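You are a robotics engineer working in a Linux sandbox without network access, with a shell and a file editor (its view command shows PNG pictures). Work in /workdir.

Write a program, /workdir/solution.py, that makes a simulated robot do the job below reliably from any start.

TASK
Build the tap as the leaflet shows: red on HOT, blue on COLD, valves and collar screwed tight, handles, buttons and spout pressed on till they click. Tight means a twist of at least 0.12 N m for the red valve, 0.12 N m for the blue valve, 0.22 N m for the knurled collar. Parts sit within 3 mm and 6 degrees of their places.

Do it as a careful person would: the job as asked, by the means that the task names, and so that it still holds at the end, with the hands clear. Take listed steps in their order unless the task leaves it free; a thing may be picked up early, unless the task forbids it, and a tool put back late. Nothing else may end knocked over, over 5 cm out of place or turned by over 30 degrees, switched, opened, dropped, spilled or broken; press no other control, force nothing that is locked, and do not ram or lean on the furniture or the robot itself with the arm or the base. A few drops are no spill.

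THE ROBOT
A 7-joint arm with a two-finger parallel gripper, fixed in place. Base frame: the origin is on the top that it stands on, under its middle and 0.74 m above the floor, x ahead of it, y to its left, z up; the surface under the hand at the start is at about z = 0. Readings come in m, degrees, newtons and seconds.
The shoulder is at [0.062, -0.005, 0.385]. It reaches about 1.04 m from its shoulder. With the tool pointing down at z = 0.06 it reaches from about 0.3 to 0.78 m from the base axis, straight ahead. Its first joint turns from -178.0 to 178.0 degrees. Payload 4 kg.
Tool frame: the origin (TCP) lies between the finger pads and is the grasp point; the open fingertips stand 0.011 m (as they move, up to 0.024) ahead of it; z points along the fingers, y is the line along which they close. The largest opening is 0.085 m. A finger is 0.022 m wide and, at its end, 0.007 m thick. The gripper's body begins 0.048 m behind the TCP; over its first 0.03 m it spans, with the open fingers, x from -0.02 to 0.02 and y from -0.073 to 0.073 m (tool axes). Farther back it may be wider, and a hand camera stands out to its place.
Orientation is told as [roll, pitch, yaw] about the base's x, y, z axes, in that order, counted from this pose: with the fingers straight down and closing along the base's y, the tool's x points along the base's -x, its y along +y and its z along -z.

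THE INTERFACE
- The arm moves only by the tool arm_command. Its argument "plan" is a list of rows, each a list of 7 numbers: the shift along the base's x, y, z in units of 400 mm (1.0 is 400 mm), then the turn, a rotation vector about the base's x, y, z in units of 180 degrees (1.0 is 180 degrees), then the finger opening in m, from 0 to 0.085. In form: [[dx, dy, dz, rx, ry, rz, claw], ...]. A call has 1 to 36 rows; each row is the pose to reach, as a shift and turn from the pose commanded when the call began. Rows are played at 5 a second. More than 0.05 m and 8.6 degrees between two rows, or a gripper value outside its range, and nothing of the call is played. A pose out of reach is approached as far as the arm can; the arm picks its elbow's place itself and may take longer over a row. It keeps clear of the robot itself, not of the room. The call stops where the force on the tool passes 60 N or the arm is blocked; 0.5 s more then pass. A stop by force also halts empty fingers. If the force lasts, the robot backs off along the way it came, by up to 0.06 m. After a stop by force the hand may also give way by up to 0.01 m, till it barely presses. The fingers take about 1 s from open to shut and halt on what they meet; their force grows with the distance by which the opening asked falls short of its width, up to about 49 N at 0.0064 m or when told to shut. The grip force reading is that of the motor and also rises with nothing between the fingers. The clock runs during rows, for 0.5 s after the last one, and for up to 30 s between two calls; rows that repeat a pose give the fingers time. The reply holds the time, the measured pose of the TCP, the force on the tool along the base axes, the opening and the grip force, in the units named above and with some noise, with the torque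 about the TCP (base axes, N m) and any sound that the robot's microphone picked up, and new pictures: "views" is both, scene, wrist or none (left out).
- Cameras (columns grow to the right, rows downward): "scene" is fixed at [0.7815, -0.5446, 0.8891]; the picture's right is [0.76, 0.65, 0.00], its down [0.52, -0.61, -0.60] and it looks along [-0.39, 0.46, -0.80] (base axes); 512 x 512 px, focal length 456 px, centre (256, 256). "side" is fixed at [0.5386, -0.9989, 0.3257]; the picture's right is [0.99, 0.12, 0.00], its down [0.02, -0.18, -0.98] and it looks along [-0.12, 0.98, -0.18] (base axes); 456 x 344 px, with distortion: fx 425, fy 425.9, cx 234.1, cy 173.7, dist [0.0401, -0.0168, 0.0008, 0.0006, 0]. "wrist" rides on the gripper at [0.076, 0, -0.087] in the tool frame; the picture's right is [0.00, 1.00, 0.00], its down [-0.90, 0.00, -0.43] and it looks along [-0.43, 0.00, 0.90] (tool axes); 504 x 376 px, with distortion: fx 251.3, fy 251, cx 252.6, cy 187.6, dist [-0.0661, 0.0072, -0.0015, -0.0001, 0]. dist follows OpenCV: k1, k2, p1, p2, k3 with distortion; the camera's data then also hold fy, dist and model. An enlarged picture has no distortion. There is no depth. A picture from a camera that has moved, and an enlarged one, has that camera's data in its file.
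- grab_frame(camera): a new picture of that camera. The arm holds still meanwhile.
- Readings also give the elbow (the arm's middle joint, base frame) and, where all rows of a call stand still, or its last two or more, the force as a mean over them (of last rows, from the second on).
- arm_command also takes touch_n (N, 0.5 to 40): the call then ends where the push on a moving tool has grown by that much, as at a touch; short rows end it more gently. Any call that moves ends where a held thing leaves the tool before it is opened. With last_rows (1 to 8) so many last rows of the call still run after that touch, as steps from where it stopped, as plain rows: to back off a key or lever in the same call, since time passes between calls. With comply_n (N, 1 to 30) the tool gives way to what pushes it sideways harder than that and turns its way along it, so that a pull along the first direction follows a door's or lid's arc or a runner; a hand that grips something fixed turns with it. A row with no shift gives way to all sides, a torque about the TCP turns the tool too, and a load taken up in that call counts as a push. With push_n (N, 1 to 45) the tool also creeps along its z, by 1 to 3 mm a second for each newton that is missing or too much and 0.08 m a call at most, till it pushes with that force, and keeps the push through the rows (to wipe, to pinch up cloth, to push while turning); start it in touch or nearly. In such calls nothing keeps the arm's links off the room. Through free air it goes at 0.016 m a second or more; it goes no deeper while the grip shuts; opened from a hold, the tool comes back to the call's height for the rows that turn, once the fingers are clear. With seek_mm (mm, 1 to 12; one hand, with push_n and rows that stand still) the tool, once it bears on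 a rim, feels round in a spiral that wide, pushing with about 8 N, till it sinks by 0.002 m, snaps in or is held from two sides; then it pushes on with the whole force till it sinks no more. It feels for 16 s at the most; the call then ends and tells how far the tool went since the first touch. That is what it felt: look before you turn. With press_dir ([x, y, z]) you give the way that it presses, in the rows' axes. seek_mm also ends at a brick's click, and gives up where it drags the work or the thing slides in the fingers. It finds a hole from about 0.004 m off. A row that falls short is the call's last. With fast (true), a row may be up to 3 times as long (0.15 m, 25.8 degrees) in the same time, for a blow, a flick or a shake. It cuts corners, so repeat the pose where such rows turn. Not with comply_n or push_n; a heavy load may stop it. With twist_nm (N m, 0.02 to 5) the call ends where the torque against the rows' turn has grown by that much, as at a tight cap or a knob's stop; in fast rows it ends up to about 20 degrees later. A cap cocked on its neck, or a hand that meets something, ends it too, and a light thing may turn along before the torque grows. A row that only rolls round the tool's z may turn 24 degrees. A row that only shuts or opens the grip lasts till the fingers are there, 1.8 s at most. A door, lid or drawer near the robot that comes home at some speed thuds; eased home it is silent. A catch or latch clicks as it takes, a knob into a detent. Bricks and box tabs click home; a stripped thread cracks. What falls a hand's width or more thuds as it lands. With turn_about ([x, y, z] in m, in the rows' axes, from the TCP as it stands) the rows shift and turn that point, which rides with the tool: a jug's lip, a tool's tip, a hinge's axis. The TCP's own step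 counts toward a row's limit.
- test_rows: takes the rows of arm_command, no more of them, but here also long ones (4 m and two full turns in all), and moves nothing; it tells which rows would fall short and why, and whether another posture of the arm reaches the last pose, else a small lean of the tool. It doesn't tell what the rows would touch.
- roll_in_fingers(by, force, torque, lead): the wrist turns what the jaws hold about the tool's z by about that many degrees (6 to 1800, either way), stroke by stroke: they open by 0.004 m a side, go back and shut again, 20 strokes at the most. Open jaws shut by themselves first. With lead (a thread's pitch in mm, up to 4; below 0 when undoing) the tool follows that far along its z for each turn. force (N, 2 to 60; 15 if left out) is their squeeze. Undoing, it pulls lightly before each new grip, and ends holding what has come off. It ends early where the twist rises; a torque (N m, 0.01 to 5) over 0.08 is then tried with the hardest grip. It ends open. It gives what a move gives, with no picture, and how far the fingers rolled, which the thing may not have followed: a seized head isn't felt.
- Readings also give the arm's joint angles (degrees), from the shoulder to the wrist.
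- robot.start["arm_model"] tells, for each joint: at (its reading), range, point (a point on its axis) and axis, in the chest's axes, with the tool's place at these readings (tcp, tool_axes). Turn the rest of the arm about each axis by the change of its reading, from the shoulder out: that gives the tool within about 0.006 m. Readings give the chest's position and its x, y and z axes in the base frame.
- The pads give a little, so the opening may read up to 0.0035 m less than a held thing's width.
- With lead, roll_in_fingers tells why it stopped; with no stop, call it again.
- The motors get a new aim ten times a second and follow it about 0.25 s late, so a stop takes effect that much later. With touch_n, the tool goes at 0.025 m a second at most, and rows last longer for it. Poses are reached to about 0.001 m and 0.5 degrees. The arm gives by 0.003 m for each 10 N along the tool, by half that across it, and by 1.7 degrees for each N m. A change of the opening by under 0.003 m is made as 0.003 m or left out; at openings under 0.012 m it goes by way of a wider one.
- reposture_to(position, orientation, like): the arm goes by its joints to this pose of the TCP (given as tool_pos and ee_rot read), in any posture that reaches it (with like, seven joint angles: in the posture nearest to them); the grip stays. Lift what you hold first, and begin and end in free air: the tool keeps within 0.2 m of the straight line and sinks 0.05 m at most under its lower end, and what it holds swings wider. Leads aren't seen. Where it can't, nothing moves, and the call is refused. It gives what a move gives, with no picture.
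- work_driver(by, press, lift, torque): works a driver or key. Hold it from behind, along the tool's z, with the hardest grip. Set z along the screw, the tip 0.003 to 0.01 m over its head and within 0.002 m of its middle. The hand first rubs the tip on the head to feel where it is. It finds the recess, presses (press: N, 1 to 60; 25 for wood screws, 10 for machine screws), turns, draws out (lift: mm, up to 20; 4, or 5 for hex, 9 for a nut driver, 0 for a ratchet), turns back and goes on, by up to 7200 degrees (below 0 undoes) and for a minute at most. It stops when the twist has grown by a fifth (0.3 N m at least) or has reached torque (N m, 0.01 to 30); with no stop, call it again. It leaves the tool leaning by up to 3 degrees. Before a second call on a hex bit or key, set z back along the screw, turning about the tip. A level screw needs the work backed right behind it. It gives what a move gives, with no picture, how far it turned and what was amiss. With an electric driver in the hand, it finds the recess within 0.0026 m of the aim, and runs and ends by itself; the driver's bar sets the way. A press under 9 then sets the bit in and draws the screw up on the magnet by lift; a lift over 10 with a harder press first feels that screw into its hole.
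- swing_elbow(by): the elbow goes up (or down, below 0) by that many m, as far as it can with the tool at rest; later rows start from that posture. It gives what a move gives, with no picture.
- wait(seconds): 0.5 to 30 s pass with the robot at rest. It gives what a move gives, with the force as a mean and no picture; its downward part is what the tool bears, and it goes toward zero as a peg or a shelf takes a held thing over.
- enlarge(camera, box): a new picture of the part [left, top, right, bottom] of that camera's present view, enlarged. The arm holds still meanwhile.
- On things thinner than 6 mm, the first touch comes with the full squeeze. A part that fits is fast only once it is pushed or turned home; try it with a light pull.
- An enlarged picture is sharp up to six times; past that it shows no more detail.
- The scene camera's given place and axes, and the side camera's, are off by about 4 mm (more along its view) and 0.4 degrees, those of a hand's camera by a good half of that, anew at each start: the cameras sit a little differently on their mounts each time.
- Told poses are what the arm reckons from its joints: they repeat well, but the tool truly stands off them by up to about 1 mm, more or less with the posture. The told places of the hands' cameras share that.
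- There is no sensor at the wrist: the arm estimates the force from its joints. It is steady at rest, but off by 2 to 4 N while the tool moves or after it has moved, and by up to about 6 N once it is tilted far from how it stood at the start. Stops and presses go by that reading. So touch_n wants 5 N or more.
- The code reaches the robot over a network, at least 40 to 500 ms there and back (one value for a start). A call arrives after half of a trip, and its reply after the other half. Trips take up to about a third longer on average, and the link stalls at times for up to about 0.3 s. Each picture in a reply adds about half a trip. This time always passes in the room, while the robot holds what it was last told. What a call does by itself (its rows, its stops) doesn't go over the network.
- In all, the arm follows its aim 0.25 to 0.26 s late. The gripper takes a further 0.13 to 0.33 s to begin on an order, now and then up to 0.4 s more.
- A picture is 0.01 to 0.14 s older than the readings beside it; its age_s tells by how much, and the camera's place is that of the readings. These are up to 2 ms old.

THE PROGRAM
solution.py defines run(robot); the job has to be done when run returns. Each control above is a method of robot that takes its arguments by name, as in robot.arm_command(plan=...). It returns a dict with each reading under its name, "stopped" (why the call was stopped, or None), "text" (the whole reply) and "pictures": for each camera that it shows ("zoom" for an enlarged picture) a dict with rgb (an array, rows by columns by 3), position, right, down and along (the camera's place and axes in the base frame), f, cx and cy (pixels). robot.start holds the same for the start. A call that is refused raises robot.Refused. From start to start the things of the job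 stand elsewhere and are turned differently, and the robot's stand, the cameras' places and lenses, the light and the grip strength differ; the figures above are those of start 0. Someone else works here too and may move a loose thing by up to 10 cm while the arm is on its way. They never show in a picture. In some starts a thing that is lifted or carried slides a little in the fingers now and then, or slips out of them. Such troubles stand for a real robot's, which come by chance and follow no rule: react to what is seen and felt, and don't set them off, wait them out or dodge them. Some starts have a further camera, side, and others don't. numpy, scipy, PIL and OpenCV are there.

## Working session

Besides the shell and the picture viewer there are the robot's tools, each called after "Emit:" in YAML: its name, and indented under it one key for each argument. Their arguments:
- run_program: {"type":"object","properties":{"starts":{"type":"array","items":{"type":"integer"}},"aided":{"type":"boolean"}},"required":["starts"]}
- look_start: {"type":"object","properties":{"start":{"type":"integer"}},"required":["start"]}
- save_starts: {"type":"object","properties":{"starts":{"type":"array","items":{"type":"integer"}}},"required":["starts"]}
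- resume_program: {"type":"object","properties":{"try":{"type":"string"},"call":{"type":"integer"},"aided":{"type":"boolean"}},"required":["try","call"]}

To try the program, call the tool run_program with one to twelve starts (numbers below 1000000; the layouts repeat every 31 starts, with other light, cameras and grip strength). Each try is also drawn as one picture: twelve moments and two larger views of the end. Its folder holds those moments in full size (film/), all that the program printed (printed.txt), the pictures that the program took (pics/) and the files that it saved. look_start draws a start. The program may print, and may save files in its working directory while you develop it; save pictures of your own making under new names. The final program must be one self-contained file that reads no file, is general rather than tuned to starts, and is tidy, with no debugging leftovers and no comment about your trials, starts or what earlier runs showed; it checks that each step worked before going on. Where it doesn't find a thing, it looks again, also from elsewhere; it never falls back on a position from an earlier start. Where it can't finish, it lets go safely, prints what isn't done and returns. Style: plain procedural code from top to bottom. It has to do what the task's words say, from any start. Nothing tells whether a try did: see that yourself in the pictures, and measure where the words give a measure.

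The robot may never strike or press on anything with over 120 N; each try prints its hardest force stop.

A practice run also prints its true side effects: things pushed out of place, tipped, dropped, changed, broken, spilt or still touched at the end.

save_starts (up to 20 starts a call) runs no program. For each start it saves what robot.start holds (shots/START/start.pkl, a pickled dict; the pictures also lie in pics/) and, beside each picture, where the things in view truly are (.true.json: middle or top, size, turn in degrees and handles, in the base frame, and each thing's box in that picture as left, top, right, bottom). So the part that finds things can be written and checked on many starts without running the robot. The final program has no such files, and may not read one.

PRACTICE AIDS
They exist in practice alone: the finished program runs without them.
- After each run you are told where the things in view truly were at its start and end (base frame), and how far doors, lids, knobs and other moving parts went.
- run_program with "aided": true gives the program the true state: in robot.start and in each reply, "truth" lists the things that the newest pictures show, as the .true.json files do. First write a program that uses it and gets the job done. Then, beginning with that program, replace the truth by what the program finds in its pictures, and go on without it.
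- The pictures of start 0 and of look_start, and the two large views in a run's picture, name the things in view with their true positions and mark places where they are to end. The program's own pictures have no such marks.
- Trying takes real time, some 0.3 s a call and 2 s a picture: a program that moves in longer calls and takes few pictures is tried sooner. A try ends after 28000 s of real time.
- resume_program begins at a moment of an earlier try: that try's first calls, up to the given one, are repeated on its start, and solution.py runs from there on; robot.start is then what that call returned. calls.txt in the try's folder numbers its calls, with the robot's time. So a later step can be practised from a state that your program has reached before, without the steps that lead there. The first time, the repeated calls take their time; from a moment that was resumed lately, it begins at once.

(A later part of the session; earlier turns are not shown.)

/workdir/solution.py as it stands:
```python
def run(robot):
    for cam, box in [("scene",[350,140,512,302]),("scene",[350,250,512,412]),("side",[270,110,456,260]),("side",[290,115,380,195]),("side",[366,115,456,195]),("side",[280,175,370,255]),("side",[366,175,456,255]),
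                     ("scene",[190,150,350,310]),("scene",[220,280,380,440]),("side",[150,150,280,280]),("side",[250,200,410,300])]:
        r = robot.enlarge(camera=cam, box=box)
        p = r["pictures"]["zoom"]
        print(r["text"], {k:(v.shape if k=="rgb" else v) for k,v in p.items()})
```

View /tmp/a.png

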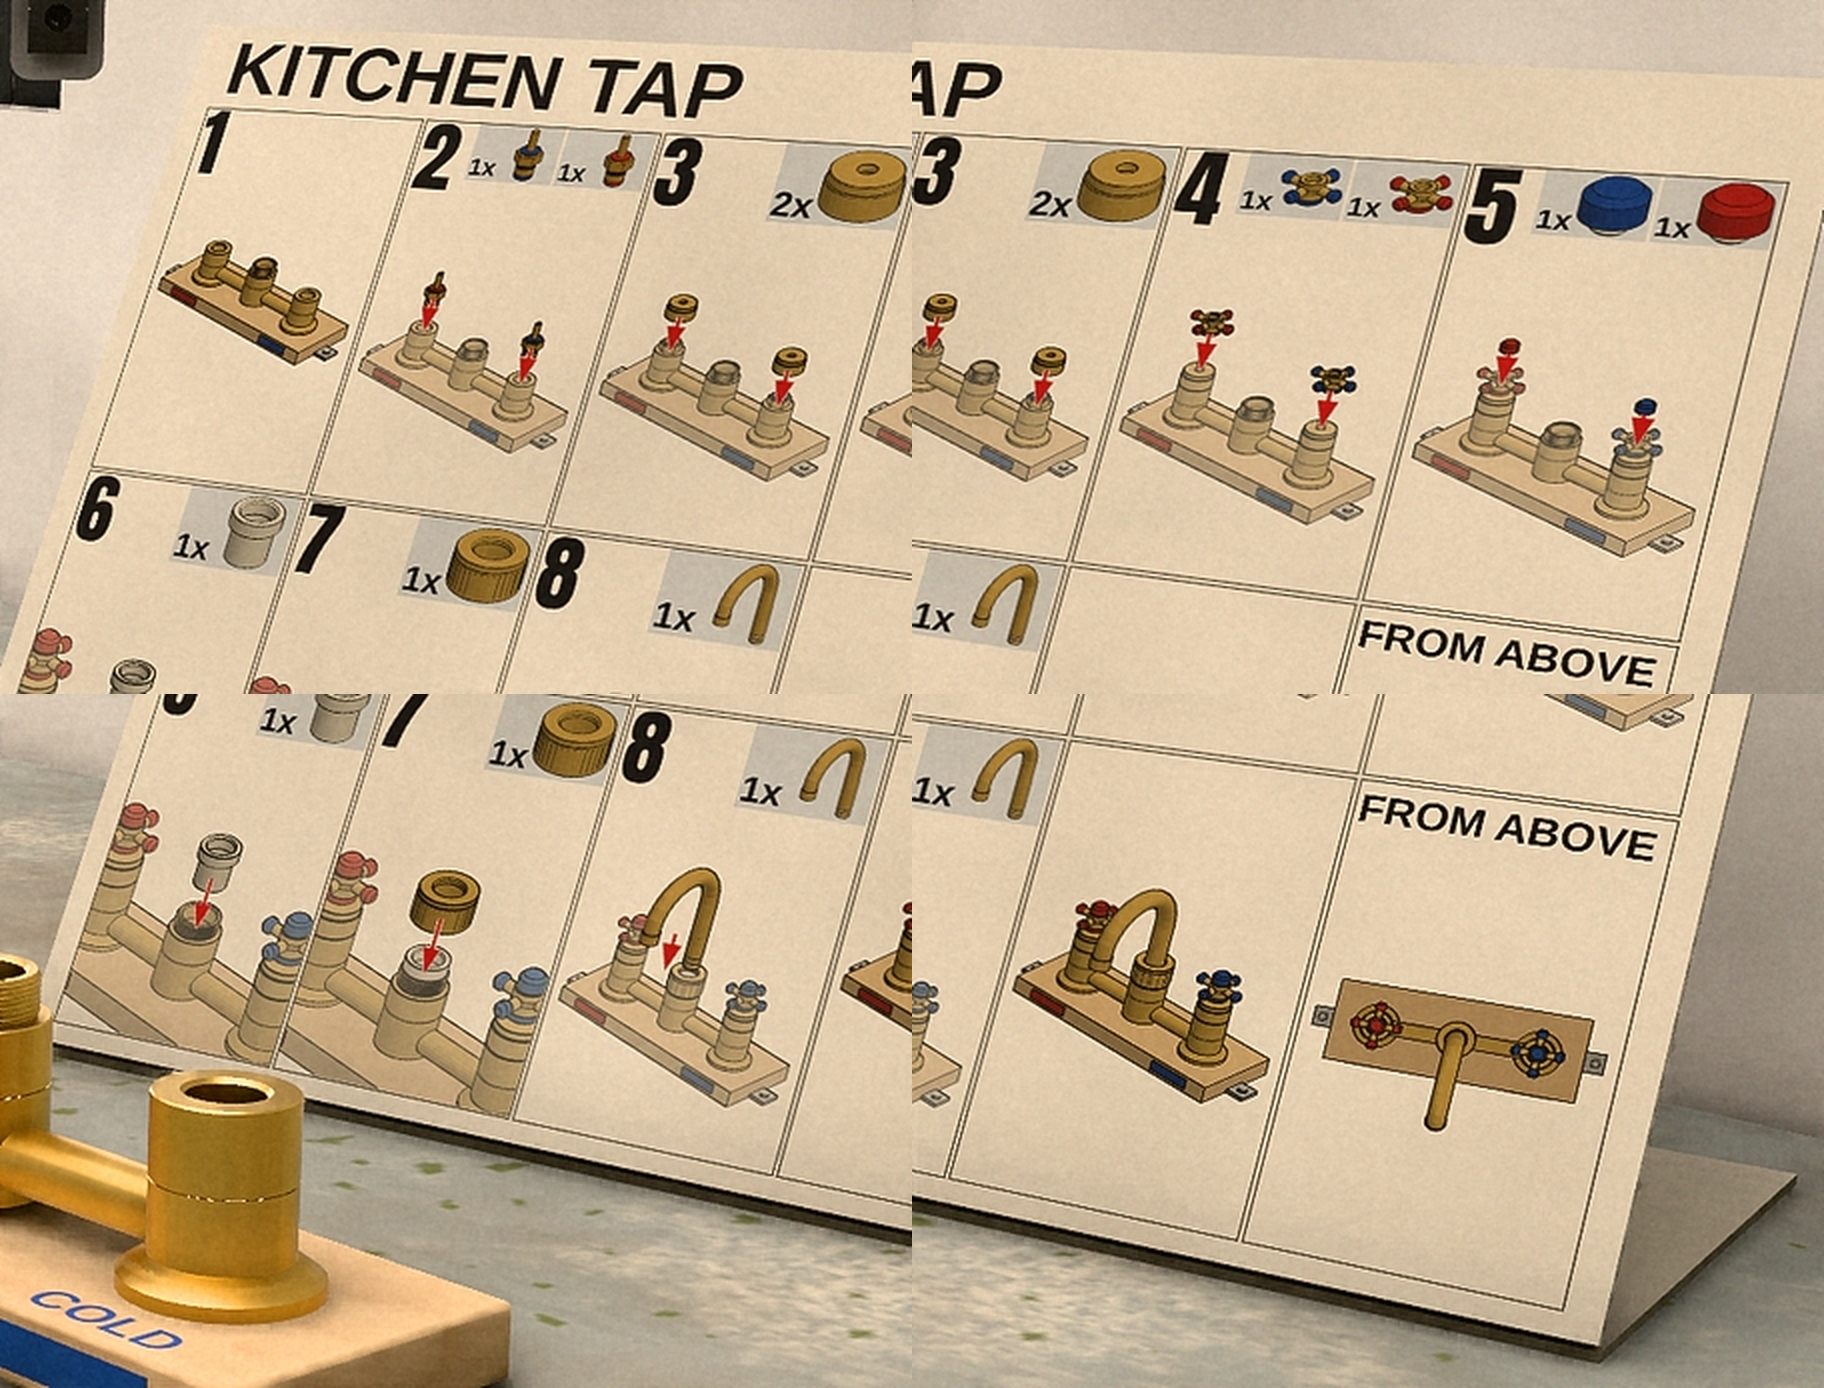

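View /tmp/b.png

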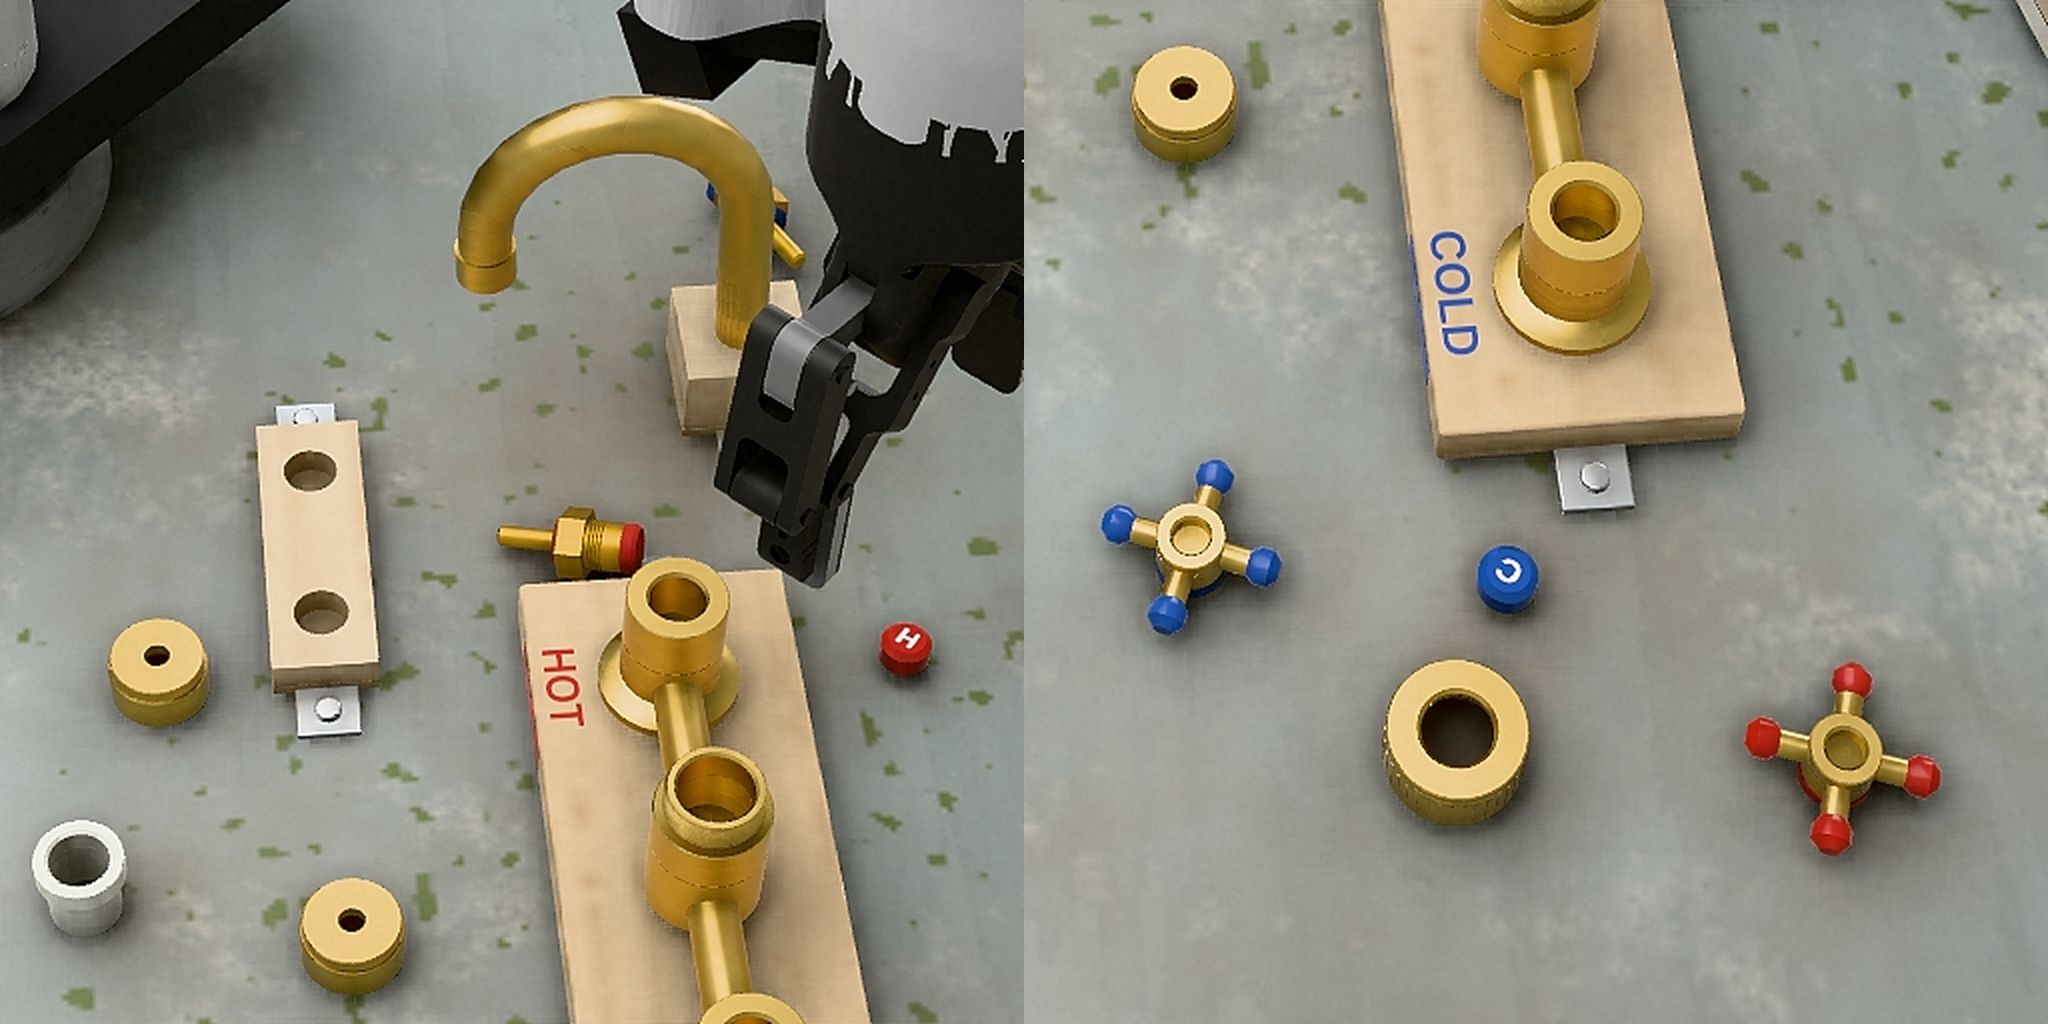

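```bash
cd /workdir && python3 - <<'EOF'
import json,pickle,numpy as np
for i in range(16):
    s=pickle.load(open(f'shots/{i}/start.pkl','rb'))
    print('== start',i,'tool',s['tool_pos'],s['ee_rot'],'J',s['joint angles'],'chest',s['chest position'], 'scene',s['pictures']['scene']['position'],s['pictures']['scene']['f'],'wf',s['pictures']['wrist']['f'],s['pictures']['wrist']['rgb'].shape, list(s['pictures']))
    T={}
    for c in ['scene','wrist','side']:
        try:
            for t in json.load(open(f'shots/{i}/pics/000_{c}.true.json'))['things']:
                T[(t['name'],tuple(t['centre']))]=t
        except FileNotFoundError: pass
    print('   '+'; '.join(f"{t['name'].replace('index ','').replace('cross ','')} {t['centre']} y{t['yaw']:.0f} t{t['tilt']}" for k,t in sorted(T.items())))
EOF
```

```text
== start 0 tool [0.5404, -0.0589, 0.2811] [0.0, 0.0, 0.1] J [20.4, 35.1, 44.5, 91.0, -26.4, 64.8, -149.6] chest [0.0, 0.0, 0.3847] scene [ 0.7815 -0.5446  0.8891] 456.2 wf 251.3 (376, 504, 3) ['scene', 'wrist', 'side']
   blue handle [0.528, -0.276, 0.011] y23 t0; blue button [0.61, -0.218, 0.008] y-176 t0; blue valve [0.319, 0.221, 0.012] y71 t90; knurled collar [0.63, -0.271, 0.012] y-135 t0; leaflet [0.738, 0.111, 0.133] y-33 t0; red handle [0.722, -0.199, 0.011] y116 t0; red button [0.493, 0.077, 0.008] y-177 t0; red valve [0.366, 0.033, 0.012] y-64 t99; swan neck spout [0.323, 0.111, 0.081] y-45 t3; valve shroud [0.288, -0.113, 0.01] y-117 t0; valve shroud [0.418, -0.153, 0.01] y-159 t0; white spout liner [0.334, -0.201, 0.016] y-24 t0
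== start 1 tool [0.5424, -0.0891, 0.3495] [0.0, 0.0, 0.0] J [18.9, 32.6, 49.5, 82.6, -25.0, 76.2, -147.9] chest [-0.0, -0.0001, 0.3848] scene [ 0.8572 -0.1694  0.8612] 548.0 wf 251.3 (376, 504, 3) ['scene', 'wrist', 'side']
   blue handle [0.568, 0.174, 0.011] y-105 t0; blue button [0.595, 0.092, 0.008] y26 t0; blue valve [0.485, 0.23, 0.012] y-89 t90; knurled collar [0.366, 0.191, 0.012] y-8 t0; red handle [0.554, 0.387, 0.011] y-115 t0; red button [0.297, 0.241, 0.008] y153 t0; red valve [0.399, 0.375, 0.013] y-76 t82; swan neck spout [0.15, 0.307, 0.081] y0 t3; valve shroud [0.255, 0.379, 0.01] y-46 t0; valve shroud [0.612, 0.256, 0.01] y6 t0; white spout liner [0.728, 0.17, 0.016] y-52 t0
== start 2 tool [0.5218, -0.0521, 0.3578] [0.1, -0.1, 0.0] J [26.3, 29.2, 52.3, 87.1, -23.7, 75.3, -151.6] chest [-0.0, 0.0001, 0.3849] scene [1.1437 0.1194 0.8246] 556.2 wf 251.3 (376, 504, 3) ['scene', 'wrist', 'side']
   blue handle [0.797, 0.028, 0.011] y121 t0; blue button [0.567, -0.088, 0.008] y-7 t0; blue valve [0.526, -0.017, 0.012] y-66 t90; knurled collar [0.707, 0.303, 0.012] y105 t0; leaflet [0.317, 0.24, 0.133] y45 t0; red handle [0.74, 0.192, 0.011] y-132 t0; red button [0.609, 0.249, 0.008] y-55 t0; red valve [0.543, -0.238, 0.012] y-87 t90; swan neck spout [0.278, -0.137, 0.081] y45 t3; valve shroud [0.498, -0.183, 0.01] y-170 t0; valve shroud [0.7, 0.107, 0.01] y97 t0; white spout liner [0.386, 0.066, 0.016] y-62 t0
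== start 3 tool [0.5212, -0.0305, 0.3029] [0.0, 0.0, 0.0] J [30.1, 33.4, 54.0, 93.6, -28.7, 67.9, -149.5] chest [0.0001, 0.0002, 0.3848] scene [1.3304 0.1236 0.6404] 532.5 wf 251.3 (376, 504, 3) ['scene', 'wrist', 'side']
   blue handle [0.464, 0.223, 0.011] y8 t0; blue button [0.728, 0.253, 0.008] y-79 t0; blue valve [0.377, 0.078, 0.012] y-35 t90; knurled collar [0.638, 0.396, 0.012] y-142 t0; red handle [0.593, 0.334, 0.011] y58 t0; red button [0.682, 0.334, 0.008] y125 t0; red valve [0.613, -0.178, 0.012] y103 t90; swan neck spout [0.349, -0.066, 0.081] y45 t3; valve shroud [0.65, 0.144, 0.01] y-94 t0; valve shroud [0.93, 0.115, 0.01] y-148 t0; white spout liner [0.523, 0.276, 0.016] y42 t0
== start 4 tool [0.346, 0.3013, 0.3788] [-0.1, 0.1, 0.0] J [43.5, 16.5, -3.8, 92.2, 1.1, 71.5, 132.6] chest [0.0001, -0.0, 0.3848] scene [1.0324 0.0311 0.8569] 514.4 wf 251.3 (376, 504, 3) ['scene', 'wrist', 'side']
   blue handle [0.672, -0.022, 0.011] y94 t0; blue button [0.73, 0.159, 0.008] y-39 t0; blue valve [0.296, 0.317, 0.012] y145 t90; knurled collar [0.727, 0.382, 0.012] y113 t0; leaflet [0.336, 0.513, 0.133] y15 t0; red handle [0.419, -0.047, 0.011] y30 t0; red button [0.335, 0.053, 0.008] y81 t0; red valve [0.427, 0.281, 0.012] y-57 t90; swan neck spout [0.15, 0.207, 0.081] y0 t3; valve shroud [0.653, 0.102, 0.01] y-90 t0; valve shroud [0.816, 0.265, 0.01] y31 t0; white spout liner [0.652, 0.184, 0.016] y130 t0
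== start 5 tool [0.5841, 0.0651, 0.2718] [0.0, -0.1, 0.0] J [-20.0, 46.6, -52.0, 79.8, 37.1, 71.4, 145.1] chest [-0.0001, 0.0, 0.3847] scene [0.3447 0.8281 1.1663] 703.4 wf 251.3 (376, 504, 3) ['scene', 'wrist', 'side']
   blue handle [0.288, 0.124, 0.011] y101 t0; blue button [0.346, 0.078, 0.008] y149 t0; blue valve [0.533, 0.33, 0.012] y111 t90; knurled collar [0.585, -0.038, 0.012] y162 t0; leaflet [0.72, -0.164, 0.133] y-131 t0; red handle [0.344, -0.148, 0.011] y-39 t0; red button [0.411, 0.103, 0.008] y65 t0; red valve [0.372, -0.04, 0.012] y16 t90; swan neck spout [0.677, 0.243, 0.081] y-135 t3; valve shroud [0.166, -0.25, 0.01] y155 t0; valve shroud [0.408, -0.26, 0.01] y135 t0; white spout liner [0.651, 0.12, 0.016] y-89 t0
== start 6 tool [0.3659, -0.375, 0.3779] [0.0, 0.0, -0.1] J [-40.1, 25.4, 17.1, 79.6, -7.5, 76.0, -122.7] chest [-0.0, 0.0, 0.3849] scene [0.1887 0.3587 0.8915] 472.4 wf 251.3 (376, 504, 3) ['scene', 'wrist', 'side']
   blue handle [0.56, 0.048, 0.011] y69 t0; blue button [0.299, 0.159, 0.008] y12 t0; blue valve [0.835, -0.114, 0.012] y130 t90; knurled collar [0.364, -0.183, 0.012] y-51 t0; leaflet [0.34, -0.448, 0.133] y147 t0; red handle [0.666, -0.165, 0.011] y133 t0; red button [0.587, -0.348, 0.008] y-145 t0; red valve [0.492, -0.329, 0.012] y-121 t90; swan neck spout [0.738, -0.394, 0.081] y135 t3; valve shroud [0.373, -0.09, 0.01] y-167 t0; valve shroud [0.58, -0.112, 0.01] y49 t0; white spout liner [0.662, -0.07, 0.016] y-16 t0
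== start 7 tool [0.4491, 0.2422, 0.381] [0.0, 0.0, 0.0] J [14.5, 24.0, -26.0, 83.3, 10.7, 75.1, 138.7] chest [-0.0002, -0.0, 0.3847] scene [1.207  0.0188 0.8944] 474.6 wf 251.3 (376, 504, 3) ['scene', 'wrist', 'side']
   blue handle [0.722, 0.39, 0.011] y2 t0; blue button [0.636, -0.024, 0.008] y161 t0; blue valve [0.38, -0.238, 0.012] y-12 t90; knurled collar [0.594, 0.068, 0.012] y69 t0; leaflet [0.328, 0.34, 0.133] y32 t0; red handle [0.655, 0.131, 0.011] y140 t0; red button [0.532, 0.25, 0.008] y44 t0; red valve [0.637, -0.105, 0.012] y-145 t90; swan neck spout [0.313, -0.101, 0.081] y45 t3; valve shroud [0.633, 0.245, 0.01] y-11 t0; valve shroud [0.69, -0.048, 0.01] y-91 t0; white spout liner [0.583, 0.29, 0.016] y73 t0
== start 8 tool [0.4369, -0.1654, 0.3795] [0.1, 0.0, 0.1] J [11.7, 19.2, 48.7, 94.2, -15.0, 73.4, -140.2] chest [-0.0001, -0.0001, 0.385] scene [0.5356 0.8028 0.8445] 578.7 wf 251.3 (376, 504, 3) ['scene', 'wrist', 'side']
   blue handle [0.384, 0.191, 0.011] y83 t0; blue button [0.497, 0.148, 0.008] y46 t0; blue valve [0.482, 0.338, 0.012] y-117 t90; knurled collar [0.531, 0.199, 0.012] y-133 t0; red handle [0.368, -0.048, 0.011] y-144 t0; red button [0.487, 0.23, 0.008] y78 t0; red valve [0.718, 0.147, 0.012] y-108 t90; swan neck spout [0.747, 0.313, 0.081] y-135 t3; valve shroud [0.554, -0.051, 0.01] y54 t0; valve shroud [0.607, 0.04, 0.01] y16 t0; white spout liner [0.699, 0.276, 0.016] y98 t0
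== start 9 tool [0.5197, 0.2418, 0.3675] [-0.1, 0.1, 0.0] J [10.6, 34.0, -31.1, 71.6, 17.1, 79.0, 139.5] chest [-0.0, 0.0001, 0.3848] scene [ 0.6685 -0.7646  0.8421] 531.8 wf 251.3 (376, 504, 3) ['scene', 'wrist', 'side']
   blue handle [0.751, -0.366, 0.011] y79 t0; blue button [0.542, -0.21, 0.008] y-55 t0; blue valve [0.442, -0.148, 0.012] y41 t90; knurled collar [0.318, -0.17, 0.012] y85 t0; leaflet [0.719, 0.138, 0.133] y-41 t0; red handle [0.495, -0.438, 0.011] y17 t0; red button [0.656, -0.265, 0.008] y95 t0; red valve [0.452, 0.09, 0.012] y-152 t90; swan neck spout [0.323, 0.111, 0.081] y-45 t3; valve shroud [0.462, -0.22, 0.01] y141 t0; valve shroud [0.833, -0.137, 0.01] y-23 t0; white spout liner [0.386, 0.232, 0.016] y152 t0
== start 10 tool [0.5434, -0.0082, 0.3519] [0.0, 0.0, 0.0] J [40.0, 44.3, 79.8, 84.2, -43.5, 87.1, -141.4] chest [0.0001, 0.0, 0.385] scene [ 1.3353 -0.5088  1.0724] 703.4 wf 251.3 (376, 504, 3) ['scene', 'wrist', 'side']
   blue handle [0.541, -0.087, 0.011] y-74 t0; blue button [0.337, 0.077, 0.008] y-81 t0; blue valve [0.695, -0.205, 0.012] y-121 t90; knurled collar [0.402, -0.02, 0.012] y98 t0; red handle [0.71, -0.073, 0.011] y41 t0; red button [0.852, -0.136, 0.008] y-54 t0; red valve [0.774, -0.255, 0.012] y-94 t90; swan neck spout [0.738, -0.465, 0.081] y135 t3; valve shroud [0.201, -0.229, 0.01] y-110 t0; valve shroud [0.563, -0.458, 0.01] y-59 t0; white spout liner [0.629, -0.242, 0.016] y-103 t0
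== start 11 tool [0.5318, -0.1933, 0.3168] [0.0, -0.1, 0.0] J [-3.0, 33.4, 32.6, 81.7, -18.4, 70.2, -142.4] chest [0.0, -0.0001, 0.3848] scene [1.2694 0.406  0.7886] 497.8 wf 251.3 (376, 504, 3) ['scene', 'wrist', 'side']
   blue handle [0.89, 0.431, 0.011] y20 t0; blue button [0.56, 0.083, 0.008] y-107 t0; blue valve [0.659, 0.077, 0.012] y35 t90; knurled collar [0.859, 0.229, 0.012] y13 t0; red handle [0.693, 0.313, 0.011] y153 t0; red button [0.715, 0.174, 0.008] y-55 t0; red valve [0.262, 0.069, 0.012] y-176 t90; swan neck spout [0.349, 0.005, 0.081] y45 t3; valve shroud [0.442, 0.245, 0.01] y32 t0; valve shroud [0.543, 0.353, 0.01] y-100 t0; white spout liner [0.327, -0.116, 0.016] y-67 t0
== start 12 tool [0.5424, 0.035, 0.3187] [0.0, -0.1, 0.0] J [-27.8, 39.2, -56.1, 85.0, 33.2, 73.4, 148.2] chest [-0.0001, -0.0001, 0.3848] scene [ 1.0565 -0.2985  0.7001] 555.5 wf 251.3 (376, 504, 3) ['scene', 'wrist', 'side']
   blue handle [0.679, 0.312, 0.011] y37 t0; blue button [0.862, 0.156, 0.008] y32 t0; blue valve [0.415, 0.336, 0.012] y103 t90; knurled collar [0.653, 0.013, 0.012] y-176 t0; red handle [0.756, 0.109, 0.011] y4 t0; red button [0.407, -0.043, 0.008] y101 t0; red valve [0.408, 0.163, 0.012] y43 t90; swan neck spout [0.35, 0.207, 0.081] y0 t3; valve shroud [0.595, 0.32, 0.01] y-88 t0; valve shroud [0.808, -0.028, 0.01] y50 t0; white spout liner [0.542, 0.142, 0.016] y-149 t0
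== start 13 tool [0.5156, 0.1503, 0.3405] [0.0, 0.0, 0.0] J [-9.3, 33.6, -45.9, 83.5, 24.5, 73.2, 141.1] chest [-0.0001, 0.0001, 0.3849] scene [ 1.1971 -0.3704  0.8348] 435.6 wf 251.3 (376, 504, 3) ['scene', 'wrist', 'side']
   blue handle [0.258, -0.271, 0.011] y44 t0; blue button [0.277, -0.116, 0.008] y83 t0; blue valve [0.761, -0.249, 0.012] y-170 t90; knurled collar [0.444, -0.147, 0.012] y-15 t0; red handle [0.358, 0.002, 0.011] y-78 t0; red button [0.662, -0.298, 0.008] y-170 t0; red valve [0.61, -0.213, 0.012] y145 t90; swan neck spout [0.738, -0.464, 0.081] y135 t3; valve shroud [0.582, -0.422, 0.01] y-42 t0; valve shroud [0.627, -0.128, 0.01] y-35 t0; white spout liner [0.581, 0.074, 0.016] y176 t0
== start 14 tool [0.4894, -0.1623, 0.3185] [0.0, 0.0, 0.1] J [7.2, 28.6, 42.7, 92.4, -20.6, 67.2, -139.9] chest [0.0001, -0.0, 0.385] scene [1.2083 0.2595 0.7825] 492.7 wf 251.3 (376, 504, 3) ['scene', 'wrist', 'side']
   blue handle [0.718, 0.399, 0.011] y94 t0; blue button [0.604, 0.508, 0.008] y30 t0; blue valve [0.567, 0.115, 0.012] y-180 t90; knurled collar [0.734, 0.264, 0.012] y-92 t0; red handle [0.645, 0.333, 0.011] y-13 t0; red button [0.835, 0.207, 0.008] y10 t0; red valve [0.264, 0.1, 0.012] y-17 t90; swan neck spout [0.313, -0.03, 0.081] y45 t3; valve shroud [0.491, 0.255, 0.01] y-89 t0; valve shroud [0.765, 0.165, 0.01] y166 t0; white spout liner [0.388, 0.221, 0.016] y1 t0
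== start 15 tool [0.5039, 0.1287, 0.3499] [0.0, 0.0, 0.0] J [-15.2, 32.3, -51.1, 86.0, 25.6, 74.0, 141.4] chest [0.0002, 0.0002, 0.3848] scene [1.2911 0.1627 0.7342] 553.0 wf 251.3 (376, 504, 3) ['scene', 'wrist', 'side']
   blue handle [0.55, 0.444, 0.011] y162 t0; blue button [0.679, 0.09, 0.008] y137 t0; blue valve [0.623, 0.19, 0.012] y-15 t90; knurled collar [0.525, 0.126, 0.012] y178 t0; red handle [0.457, 0.342, 0.011] y-141 t0; red button [0.67, 0.312, 0.008] y53 t0; red valve [0.407, 0.246, 0.013] y-79 t82; swan neck spout [0.313, 0.04, 0.081] y45 t3; valve shroud [0.397, 0.044, 0.01] y-61 t0; valve shroud [0.833, 0.337, 0.01] y-155 t0; white spout liner [0.767, 0.193, 0.016] y-38 t0
```

View /workdir/runs/002_start0/film.png

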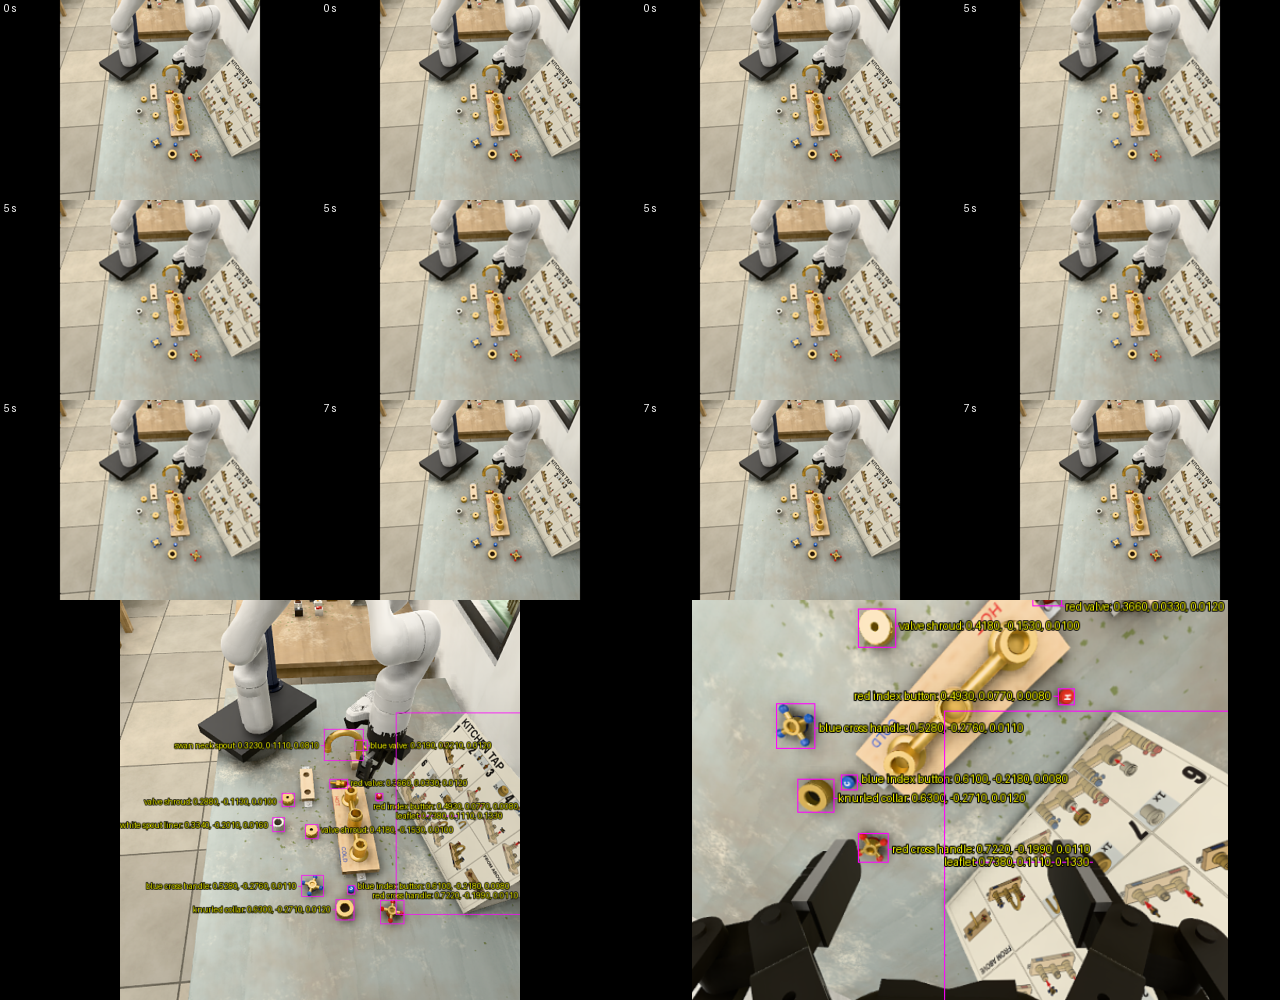

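```bash
mkdir -p /workdir/dev && cd /workdir/dev && cat > base.py <<'EOF'
import math, pickle, time
import numpy as np, cv2
from scipy.spatial.transform import Rotation as Rot
R0 = np.diag([-1.0, 1.0, -1.0])
def rotv(v): return Rot.from_rotvec(np.asarray(v, float)).as_matrix()
def rz(d): return rotv([0, 0, math.radians(d)])
def tool_R(r): return Rot.from_euler('xyz', r['ee_rot'], degrees=True).as_matrix() @ R0
def down(yaw, tilt=0): return rz(yaw) @ rotv([0, -math.radians(tilt), 0]) @ R0
def cam_R(p): return np.array([p['right'], p['down'], p['along']], float).T
def cam_K(p): return np.array([[p['f'], 0, p['cx']], [0, p.get('fy', p['f']), p['cy']], [0, 0, 1.0]])
def project(p, X):
    X = np.atleast_2d(np.asarray(X, float))
    c = (X - np.array(p['position'])) @ cam_R(p)
    x, y = c[:, 0] / c[:, 2], c[:, 1] / c[:, 2]
    if p.get('dist') is not None:
        k1, k2, p1, p2, k3 = p['dist']; r2 = x*x + y*y
        g = 1 + k1*r2 + k2*r2*r2 + k3*r2**3
        x, y = x*g + 2*p1*x*y + p2*(r2 + 2*x*x), y*g + p1*(r2 + 2*y*y) + 2*p2*x*y
    return np.stack([p['f']*x + p['cx'], p.get('fy', p['f'])*y + p['cy']], 1)
def rays(p, uv):
    uv = np.atleast_2d(np.asarray(uv, float))
    d = np.array(p['dist'], float) if p.get('dist') is not None else np.zeros(5)
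    n = cv2.undistortPointsIter(uv[:, None], cam_K(p), d, None, None, (3, 30, 1e-9))[:, 0]
    v = np.c_[n, np.ones(len(n))] @ cam_R(p).T
    return v / np.linalg.norm(v, axis=1)[:, None]
def on_plane(p, uv, z):
    v = rays(p, uv); o = np.array(p['position'])
    return o + v * ((z - o[2]) / v[:, 2])[:, None]
def triang(obs):
    A = np.zeros((3, 3)); b = np.zeros(3)
    for p, uv in obs:
        v = rays(p, uv)[0]; M = np.eye(3) - np.outer(v, v); A += M; b += M @ np.array(p['position'])
    return np.linalg.solve(A, b)
S = {}
def note(r, tag=''):
    S['r'] = r
    print(tag, 't=%.1f' % r['time'], r['tool_pos'], r['ee_rot'], 'F', r['force'], 'T', r['ft_torque'], 'w', r['gripper_width'], r['finger_force'], 'J', r['joint angles'], r['stopped'] or '')
    extra = [l for l in r['text'].split('\n') if l.split(':')[0] not in ('time','tool_pos','ee_rot','force','ft_torque','gripper_width','finger_force','joint angles','elbow','chest position','chest axes')]
    if extra: print('     >>', ' | '.join(extra))
    return r
def begin(robot):
    S['robot'] = robot; S['r'] = robot.start; S['grip'] = 0.085
def pos(): return np.array(S['r']['tool_pos'])
def ori(): return tool_R(S['r'])
def move(p=None, R=None, grip=None, step=0.04, turn=8.0, hold=0, tag='move', rv=None, **kw):
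    if grip is not None: S['grip'] = grip
    d = np.zeros(3) if p is None else np.asarray(p, float) - pos()
    if rv is None:
        rv = np.zeros(3) if R is None else Rot.from_matrix(R @ ori().T).as_rotvec()
    n = max(1, math.ceil(np.linalg.norm(d) / step), math.ceil(np.degrees(np.linalg.norm(rv)) / turn))
    done = 0
    while done < n:
        m = min(36 - hold, n - done)
        rows = [list(d * k / n / 0.4) + list(rv * k / n / math.pi) + [S['grip']] for k in range(1, m + 1)]
        done += m
        if done == n: rows += [rows[-1]] * hold
        r = note(S['robot'].arm_command(plan=rows, **kw), tag)
        if r['stopped']: break
    return r
def zoom(X, size, cam='wrist', pic=None):
    p = pic or S['robot'].grab_frame(camera=cam)['pictures'][cam]
    uv = project(p, X)[0]; h = size / np.linalg.norm(np.array(X) - p['position']) * p['f'] / 2
    H, W = p['rgb'].shape[:2]
    box = [max(0, uv[0] - h*W/H), max(0, uv[1] - h), min(W, uv[0] + h*W/H), min(H, uv[1] + h)]
    r = S['robot'].enlarge(camera=cam, box=[int(round(b)) for b in box])
    return r['pictures']['zoom']
EOF
cat > mk.sh <<'EOF'
#!/bin/bash
cat /workdir/dev/base.py "$@" > /workdir/solution.py
EOF
chmod +x mk.sh
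cat > ut.py <<'EOF'
import json, glob, numpy as np, cv2
from PIL import Image
from base import *
def load(f):
    p=json.load(open(f.replace('.png','.json'))); p['rgb']=np.array(Image.open(f).convert('RGB')); return p
def montage(ims,out,cols=3,scale=1,labels=None):
    ims=[cv2.resize(i,None,fx=scale,fy=scale,interpolation=cv2.INTER_CUBIC if scale>1 else cv2.INTER_AREA) if scale!=1 else i.copy() for i in ims]
    h=max(i.shape[0] for i in ims); w=max(i.shape[1] for i in ims)
    rows=(len(ims)+cols-1)//cols
    M=np.zeros((rows*h,cols*w,3),np.uint8)
    for k,i in enumerate(ims):
        if labels is not None:
            i=np.ascontiguousarray(i); cv2.putText(i,str(labels[k]),(4,16),0,0.5,(0,0,0),3); cv2.putText(i,str(labels[k]),(4,16),0,0.5,(255,255,0),1)
        M[(k//cols)*h:(k//cols)*h+i.shape[0],(k%cols)*w:(k%cols)*w+i.shape[1]]=i
    Image.fromarray(M).save(out)
EOF
python3 - <<'EOF'
from ut import *
a=load('../runs/002_start0/pics/008_zoom.png'); b=load('../runs/002_start0/pics/009_zoom.png'); w=load('../runs/002_start0/pics/000_wrist.png')
print(triang([(a,[678/2,597/2]),(w,[305,41])]))
print(triang([(b,[(1586-1024)/2,211/2]),(w,[197,153])]))
print(triang([(a,[716/2,788/2]),(w,[247,103])]))
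print(on_plane(a,[[309/2,470/2],[321/2,611/2]],0.02))
EOF
```

```text
[ 0.44088232 -0.00601225  0.08800173]
[ 0.56187048 -0.12489403  0.07237605]
[ 0.50015195 -0.06329947  0.0895248 ]
[[ 0.26448693 -0.00233636  0.02      ]
 [ 0.31442138 -0.05182294  0.02      ]]
```

```bash
cd /workdir/dev && cat > e1.py <<'EOF'
def run(robot):
    begin(robot)
    t0=time.time()
    # gripper pictures
    for cam in ['side','scene']:
        zoom(pos()+[0,0,0.1],0.35,cam)
    move([0.45,-0.10,0.27], down(0), rv=np.array([0,0,math.radians(90)]), views='scene')
    for cam in ['side','scene']:
        zoom(pos()+[0,0,0.1],0.35,cam)
    move(grip=0.03,hold=4)
    zoom(pos()+[0,0,0.06],0.2,'side')
    move(grip=0.0,hold=4,views='wrist')
    zoom(pos()+[0,0,0.06],0.2,'side')
    move(grip=0.085,hold=4)
    print('real',time.time()-t0)
    C=np.array([0.5,-0.064,0.08]); u=np.array([1,-1,0])/math.sqrt(2)
    for yaw in [45,135,225]:
        R=down(yaw)
        move(C+[0,0,0.10],R,hold=2)
        p=robot.grab_frame(camera='wrist')['pictures']['wrist']
        for k in (-1,0,1):
            zoom(C+k*0.085*u-[0,0,0.02],0.09,pic=p)
    print('real',time.time()-t0)
EOF
./mk.sh e1.py
```

```text
(no output)
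```

Emit:
run_program:
  starts: [0]
  aided: true

```text
start 0: the program ran to its end; ended at 37 s after 31 calls; force stops 0; side effects: none; picture: runs/003_start0/film.png
truly, at the start (base frame, m): valve shroud middle [0.418, -0.153, 0.01], turned -159.0 degrees; valve shroud middle [0.288, -0.113, 0.01], turned -117.0 degrees; white spout liner middle [0.334, -0.201, 0.016], turned -24.0 degrees; red valve middle [0.366, 0.033, 0.012], turned -64.0 degrees; red cross handle middle [0.722, -0.199, 0.011], turned 116.0 degrees; red index button middle [0.493, 0.077, 0.008], turned -177.0 degrees; blue valve middle [0.319, 0.221, 0.012], turned 71.0 degrees; blue cross handle middle [0.528, -0.276, 0.011], turned 23.0 degrees; blue index button middle [0.61, -0.218, 0.008], turned -176.0 degrees; knurled collar middle [0.63, -0.271, 0.012], turned -135.0 degrees; swan neck spout middle [0.323, 0.111, 0.081], turned -45.0 degrees; leaflet middle [0.738, 0.111, 0.133], turned -33.0 degrees
truly, at the end (base frame, m): valve shroud middle [0.418, -0.153, 0.01], turned -159.0 degrees; valve shroud middle [0.288, -0.113, 0.01], turned -117.0 degrees; white spout liner middle [0.334, -0.201, 0.016], turned -24.0 degrees; red valve middle [0.366, 0.033, 0.012], turned -64.0 degrees; red cross handle middle [0.722, -0.199, 0.011], turned 116.0 degrees; red index button middle [0.493, 0.077, 0.008], turned -177.0 degrees; blue valve middle [0.319, 0.221, 0.012], turned 71.0 degrees; blue cross handle middle [0.528, -0.276, 0.011], turned 23.0 degrees; blue index button middle [0.61, -0.218, 0.008], turned -176.0 degrees; knurled collar middle [0.63, -0.271, 0.012], turned -135.0 degrees; swan neck spout middle [0.323, 0.111, 0.081], turned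 -45.0 degrees; leaflet middle [0.738, 0.111, 0.133], turned -33.0 degrees
move t=5.7 [0.4499, -0.1005, 0.2701] [0.0, -0.1, 90.0] F [2.0, 0.2, 1.0] T [0.26, -0.02, 0.13] w 0.0853 0.1 J [2.5, 22.6, 23.3, 107.2, -11.2, 52.5, -64.0] 
     >> joints allow a turn about the tool's z of: [170.0, -320.0]
move t=11.1 [0.4502, -0.1004, 0.27] [0.0, -0.1, 89.9] F [1.8, 0.1, 1.2] T [0.28, -0.04, 0.12] w 0.03 0.0 J [2.6, 22.6, 23.3, 107.2, -11.2, 52.5, -64.2] 
     >> mean force: [1.88, 0.11, 1.03] | joints allow a turn about the tool's z of: [170.0, -320.0]
move t=14.9 [0.4502, -0.1004, 0.27] [0.0, -0.1, 89.9] F [1.8, 0.2, 1.0] T [0.29, -0.03, 0.11] w 0.0 39.2 J [2.6, 22.6, 23.3, 107.2, -11.2, 52.5, -64.2] 
     >> mean force: [1.86, 0.1, 1.06] | joints allow a turn about the tool's z of: [170.0, -320.0]
move t=19.5 [0.4502, -0.1004, 0.27] [0.0, -0.1, 89.9] F [1.7, 0.1, 1.0] T [0.28, -0.04, 0.13] w 0.0853 0.0 J [2.6, 22.6, 23.3, 107.2, -11.2, 52.5, -64.2] 
     >> mean force: [1.86, 0.1, 1.07] | joints allow a turn about the tool's z of: [170.0, -320.0]
real 18.689785480499268
move t=22.0 [0.4997, -0.0637, 0.1796] [0.1, -0.1, 45.2] F [0.4, -1.5, -0.9] T [0.37, -0.13, 0.21] w 0.0853 0.0 J [11.8, 37.4, 30.2, 105.7, -26.3, 44.0, -102.2] 
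     >> mean force: [0.71, -0.96, -0.78] | joints allow a turn about the tool's z of: [110.0, -360.0]
move t=28.2 [0.5, -0.0643, 0.1802] [0.0, 0.3, 134.8] F [1.7, -2.0, -0.8] T [0.36, 0.08, 0.11] w 0.0853 0.0 J [-4.1, 34.9, 6.1, 105.1, -5.2, 40.1, -32.0] 
     >> mean force: [1.59, -1.74, -0.91] | joints allow a turn about the tool's z of: [200.0, -270.0]
move t=34.3 [0.5001, -0.0639, 0.1802] [-0.2, -0.2, -134.9] F [2.8, -1.5, 1.1] T [0.45, 0.21, 0.16] w 0.0853 0.0 J [-20.9, 36.9, -18.6, 103.9, 16.7, 42.1, 38.3] 
     >> mean force: [1.91, -0.99, 0.38] | joints allow a turn about the tool's z of: [290.0, -180.0]
real 33.32705783843994
```

```bash
cd /workdir/dev && ls ../runs/003_start0/pics | grep png; python3 - <<'EOF'
from ut import *
fs=sorted(glob.glob('../runs/003_start0/pics/*zoom*.png'))
ims=[load(f)['rgb'] for f in fs]
montage(ims[:6],'/tmp/a.png',3,1.3)
montage(ims[6:],'/tmp/b.png',3,1.3,labels=[f[-12:] for f in fs[6:]])
EOF
```

```text
000_scene.png
000_side.png
000_wrist.png
001_side.png
002_zoom.png
003_scene.png
004_zoom.png
005_scene.png
006_side.png
007_zoom.png
008_scene.png
009_zoom.png
011_side.png
012_zoom.png
013_wrist.png
015_side.png
016_zoom.png
020_wrist.png
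021_zoom.png
022_zoom.png
023_zoom.png
026_wrist.png
027_zoom.png
028_zoom.png
029_zoom.png
032_wrist.png
033_zoom.png
034_zoom.png
035_zoom.png
```

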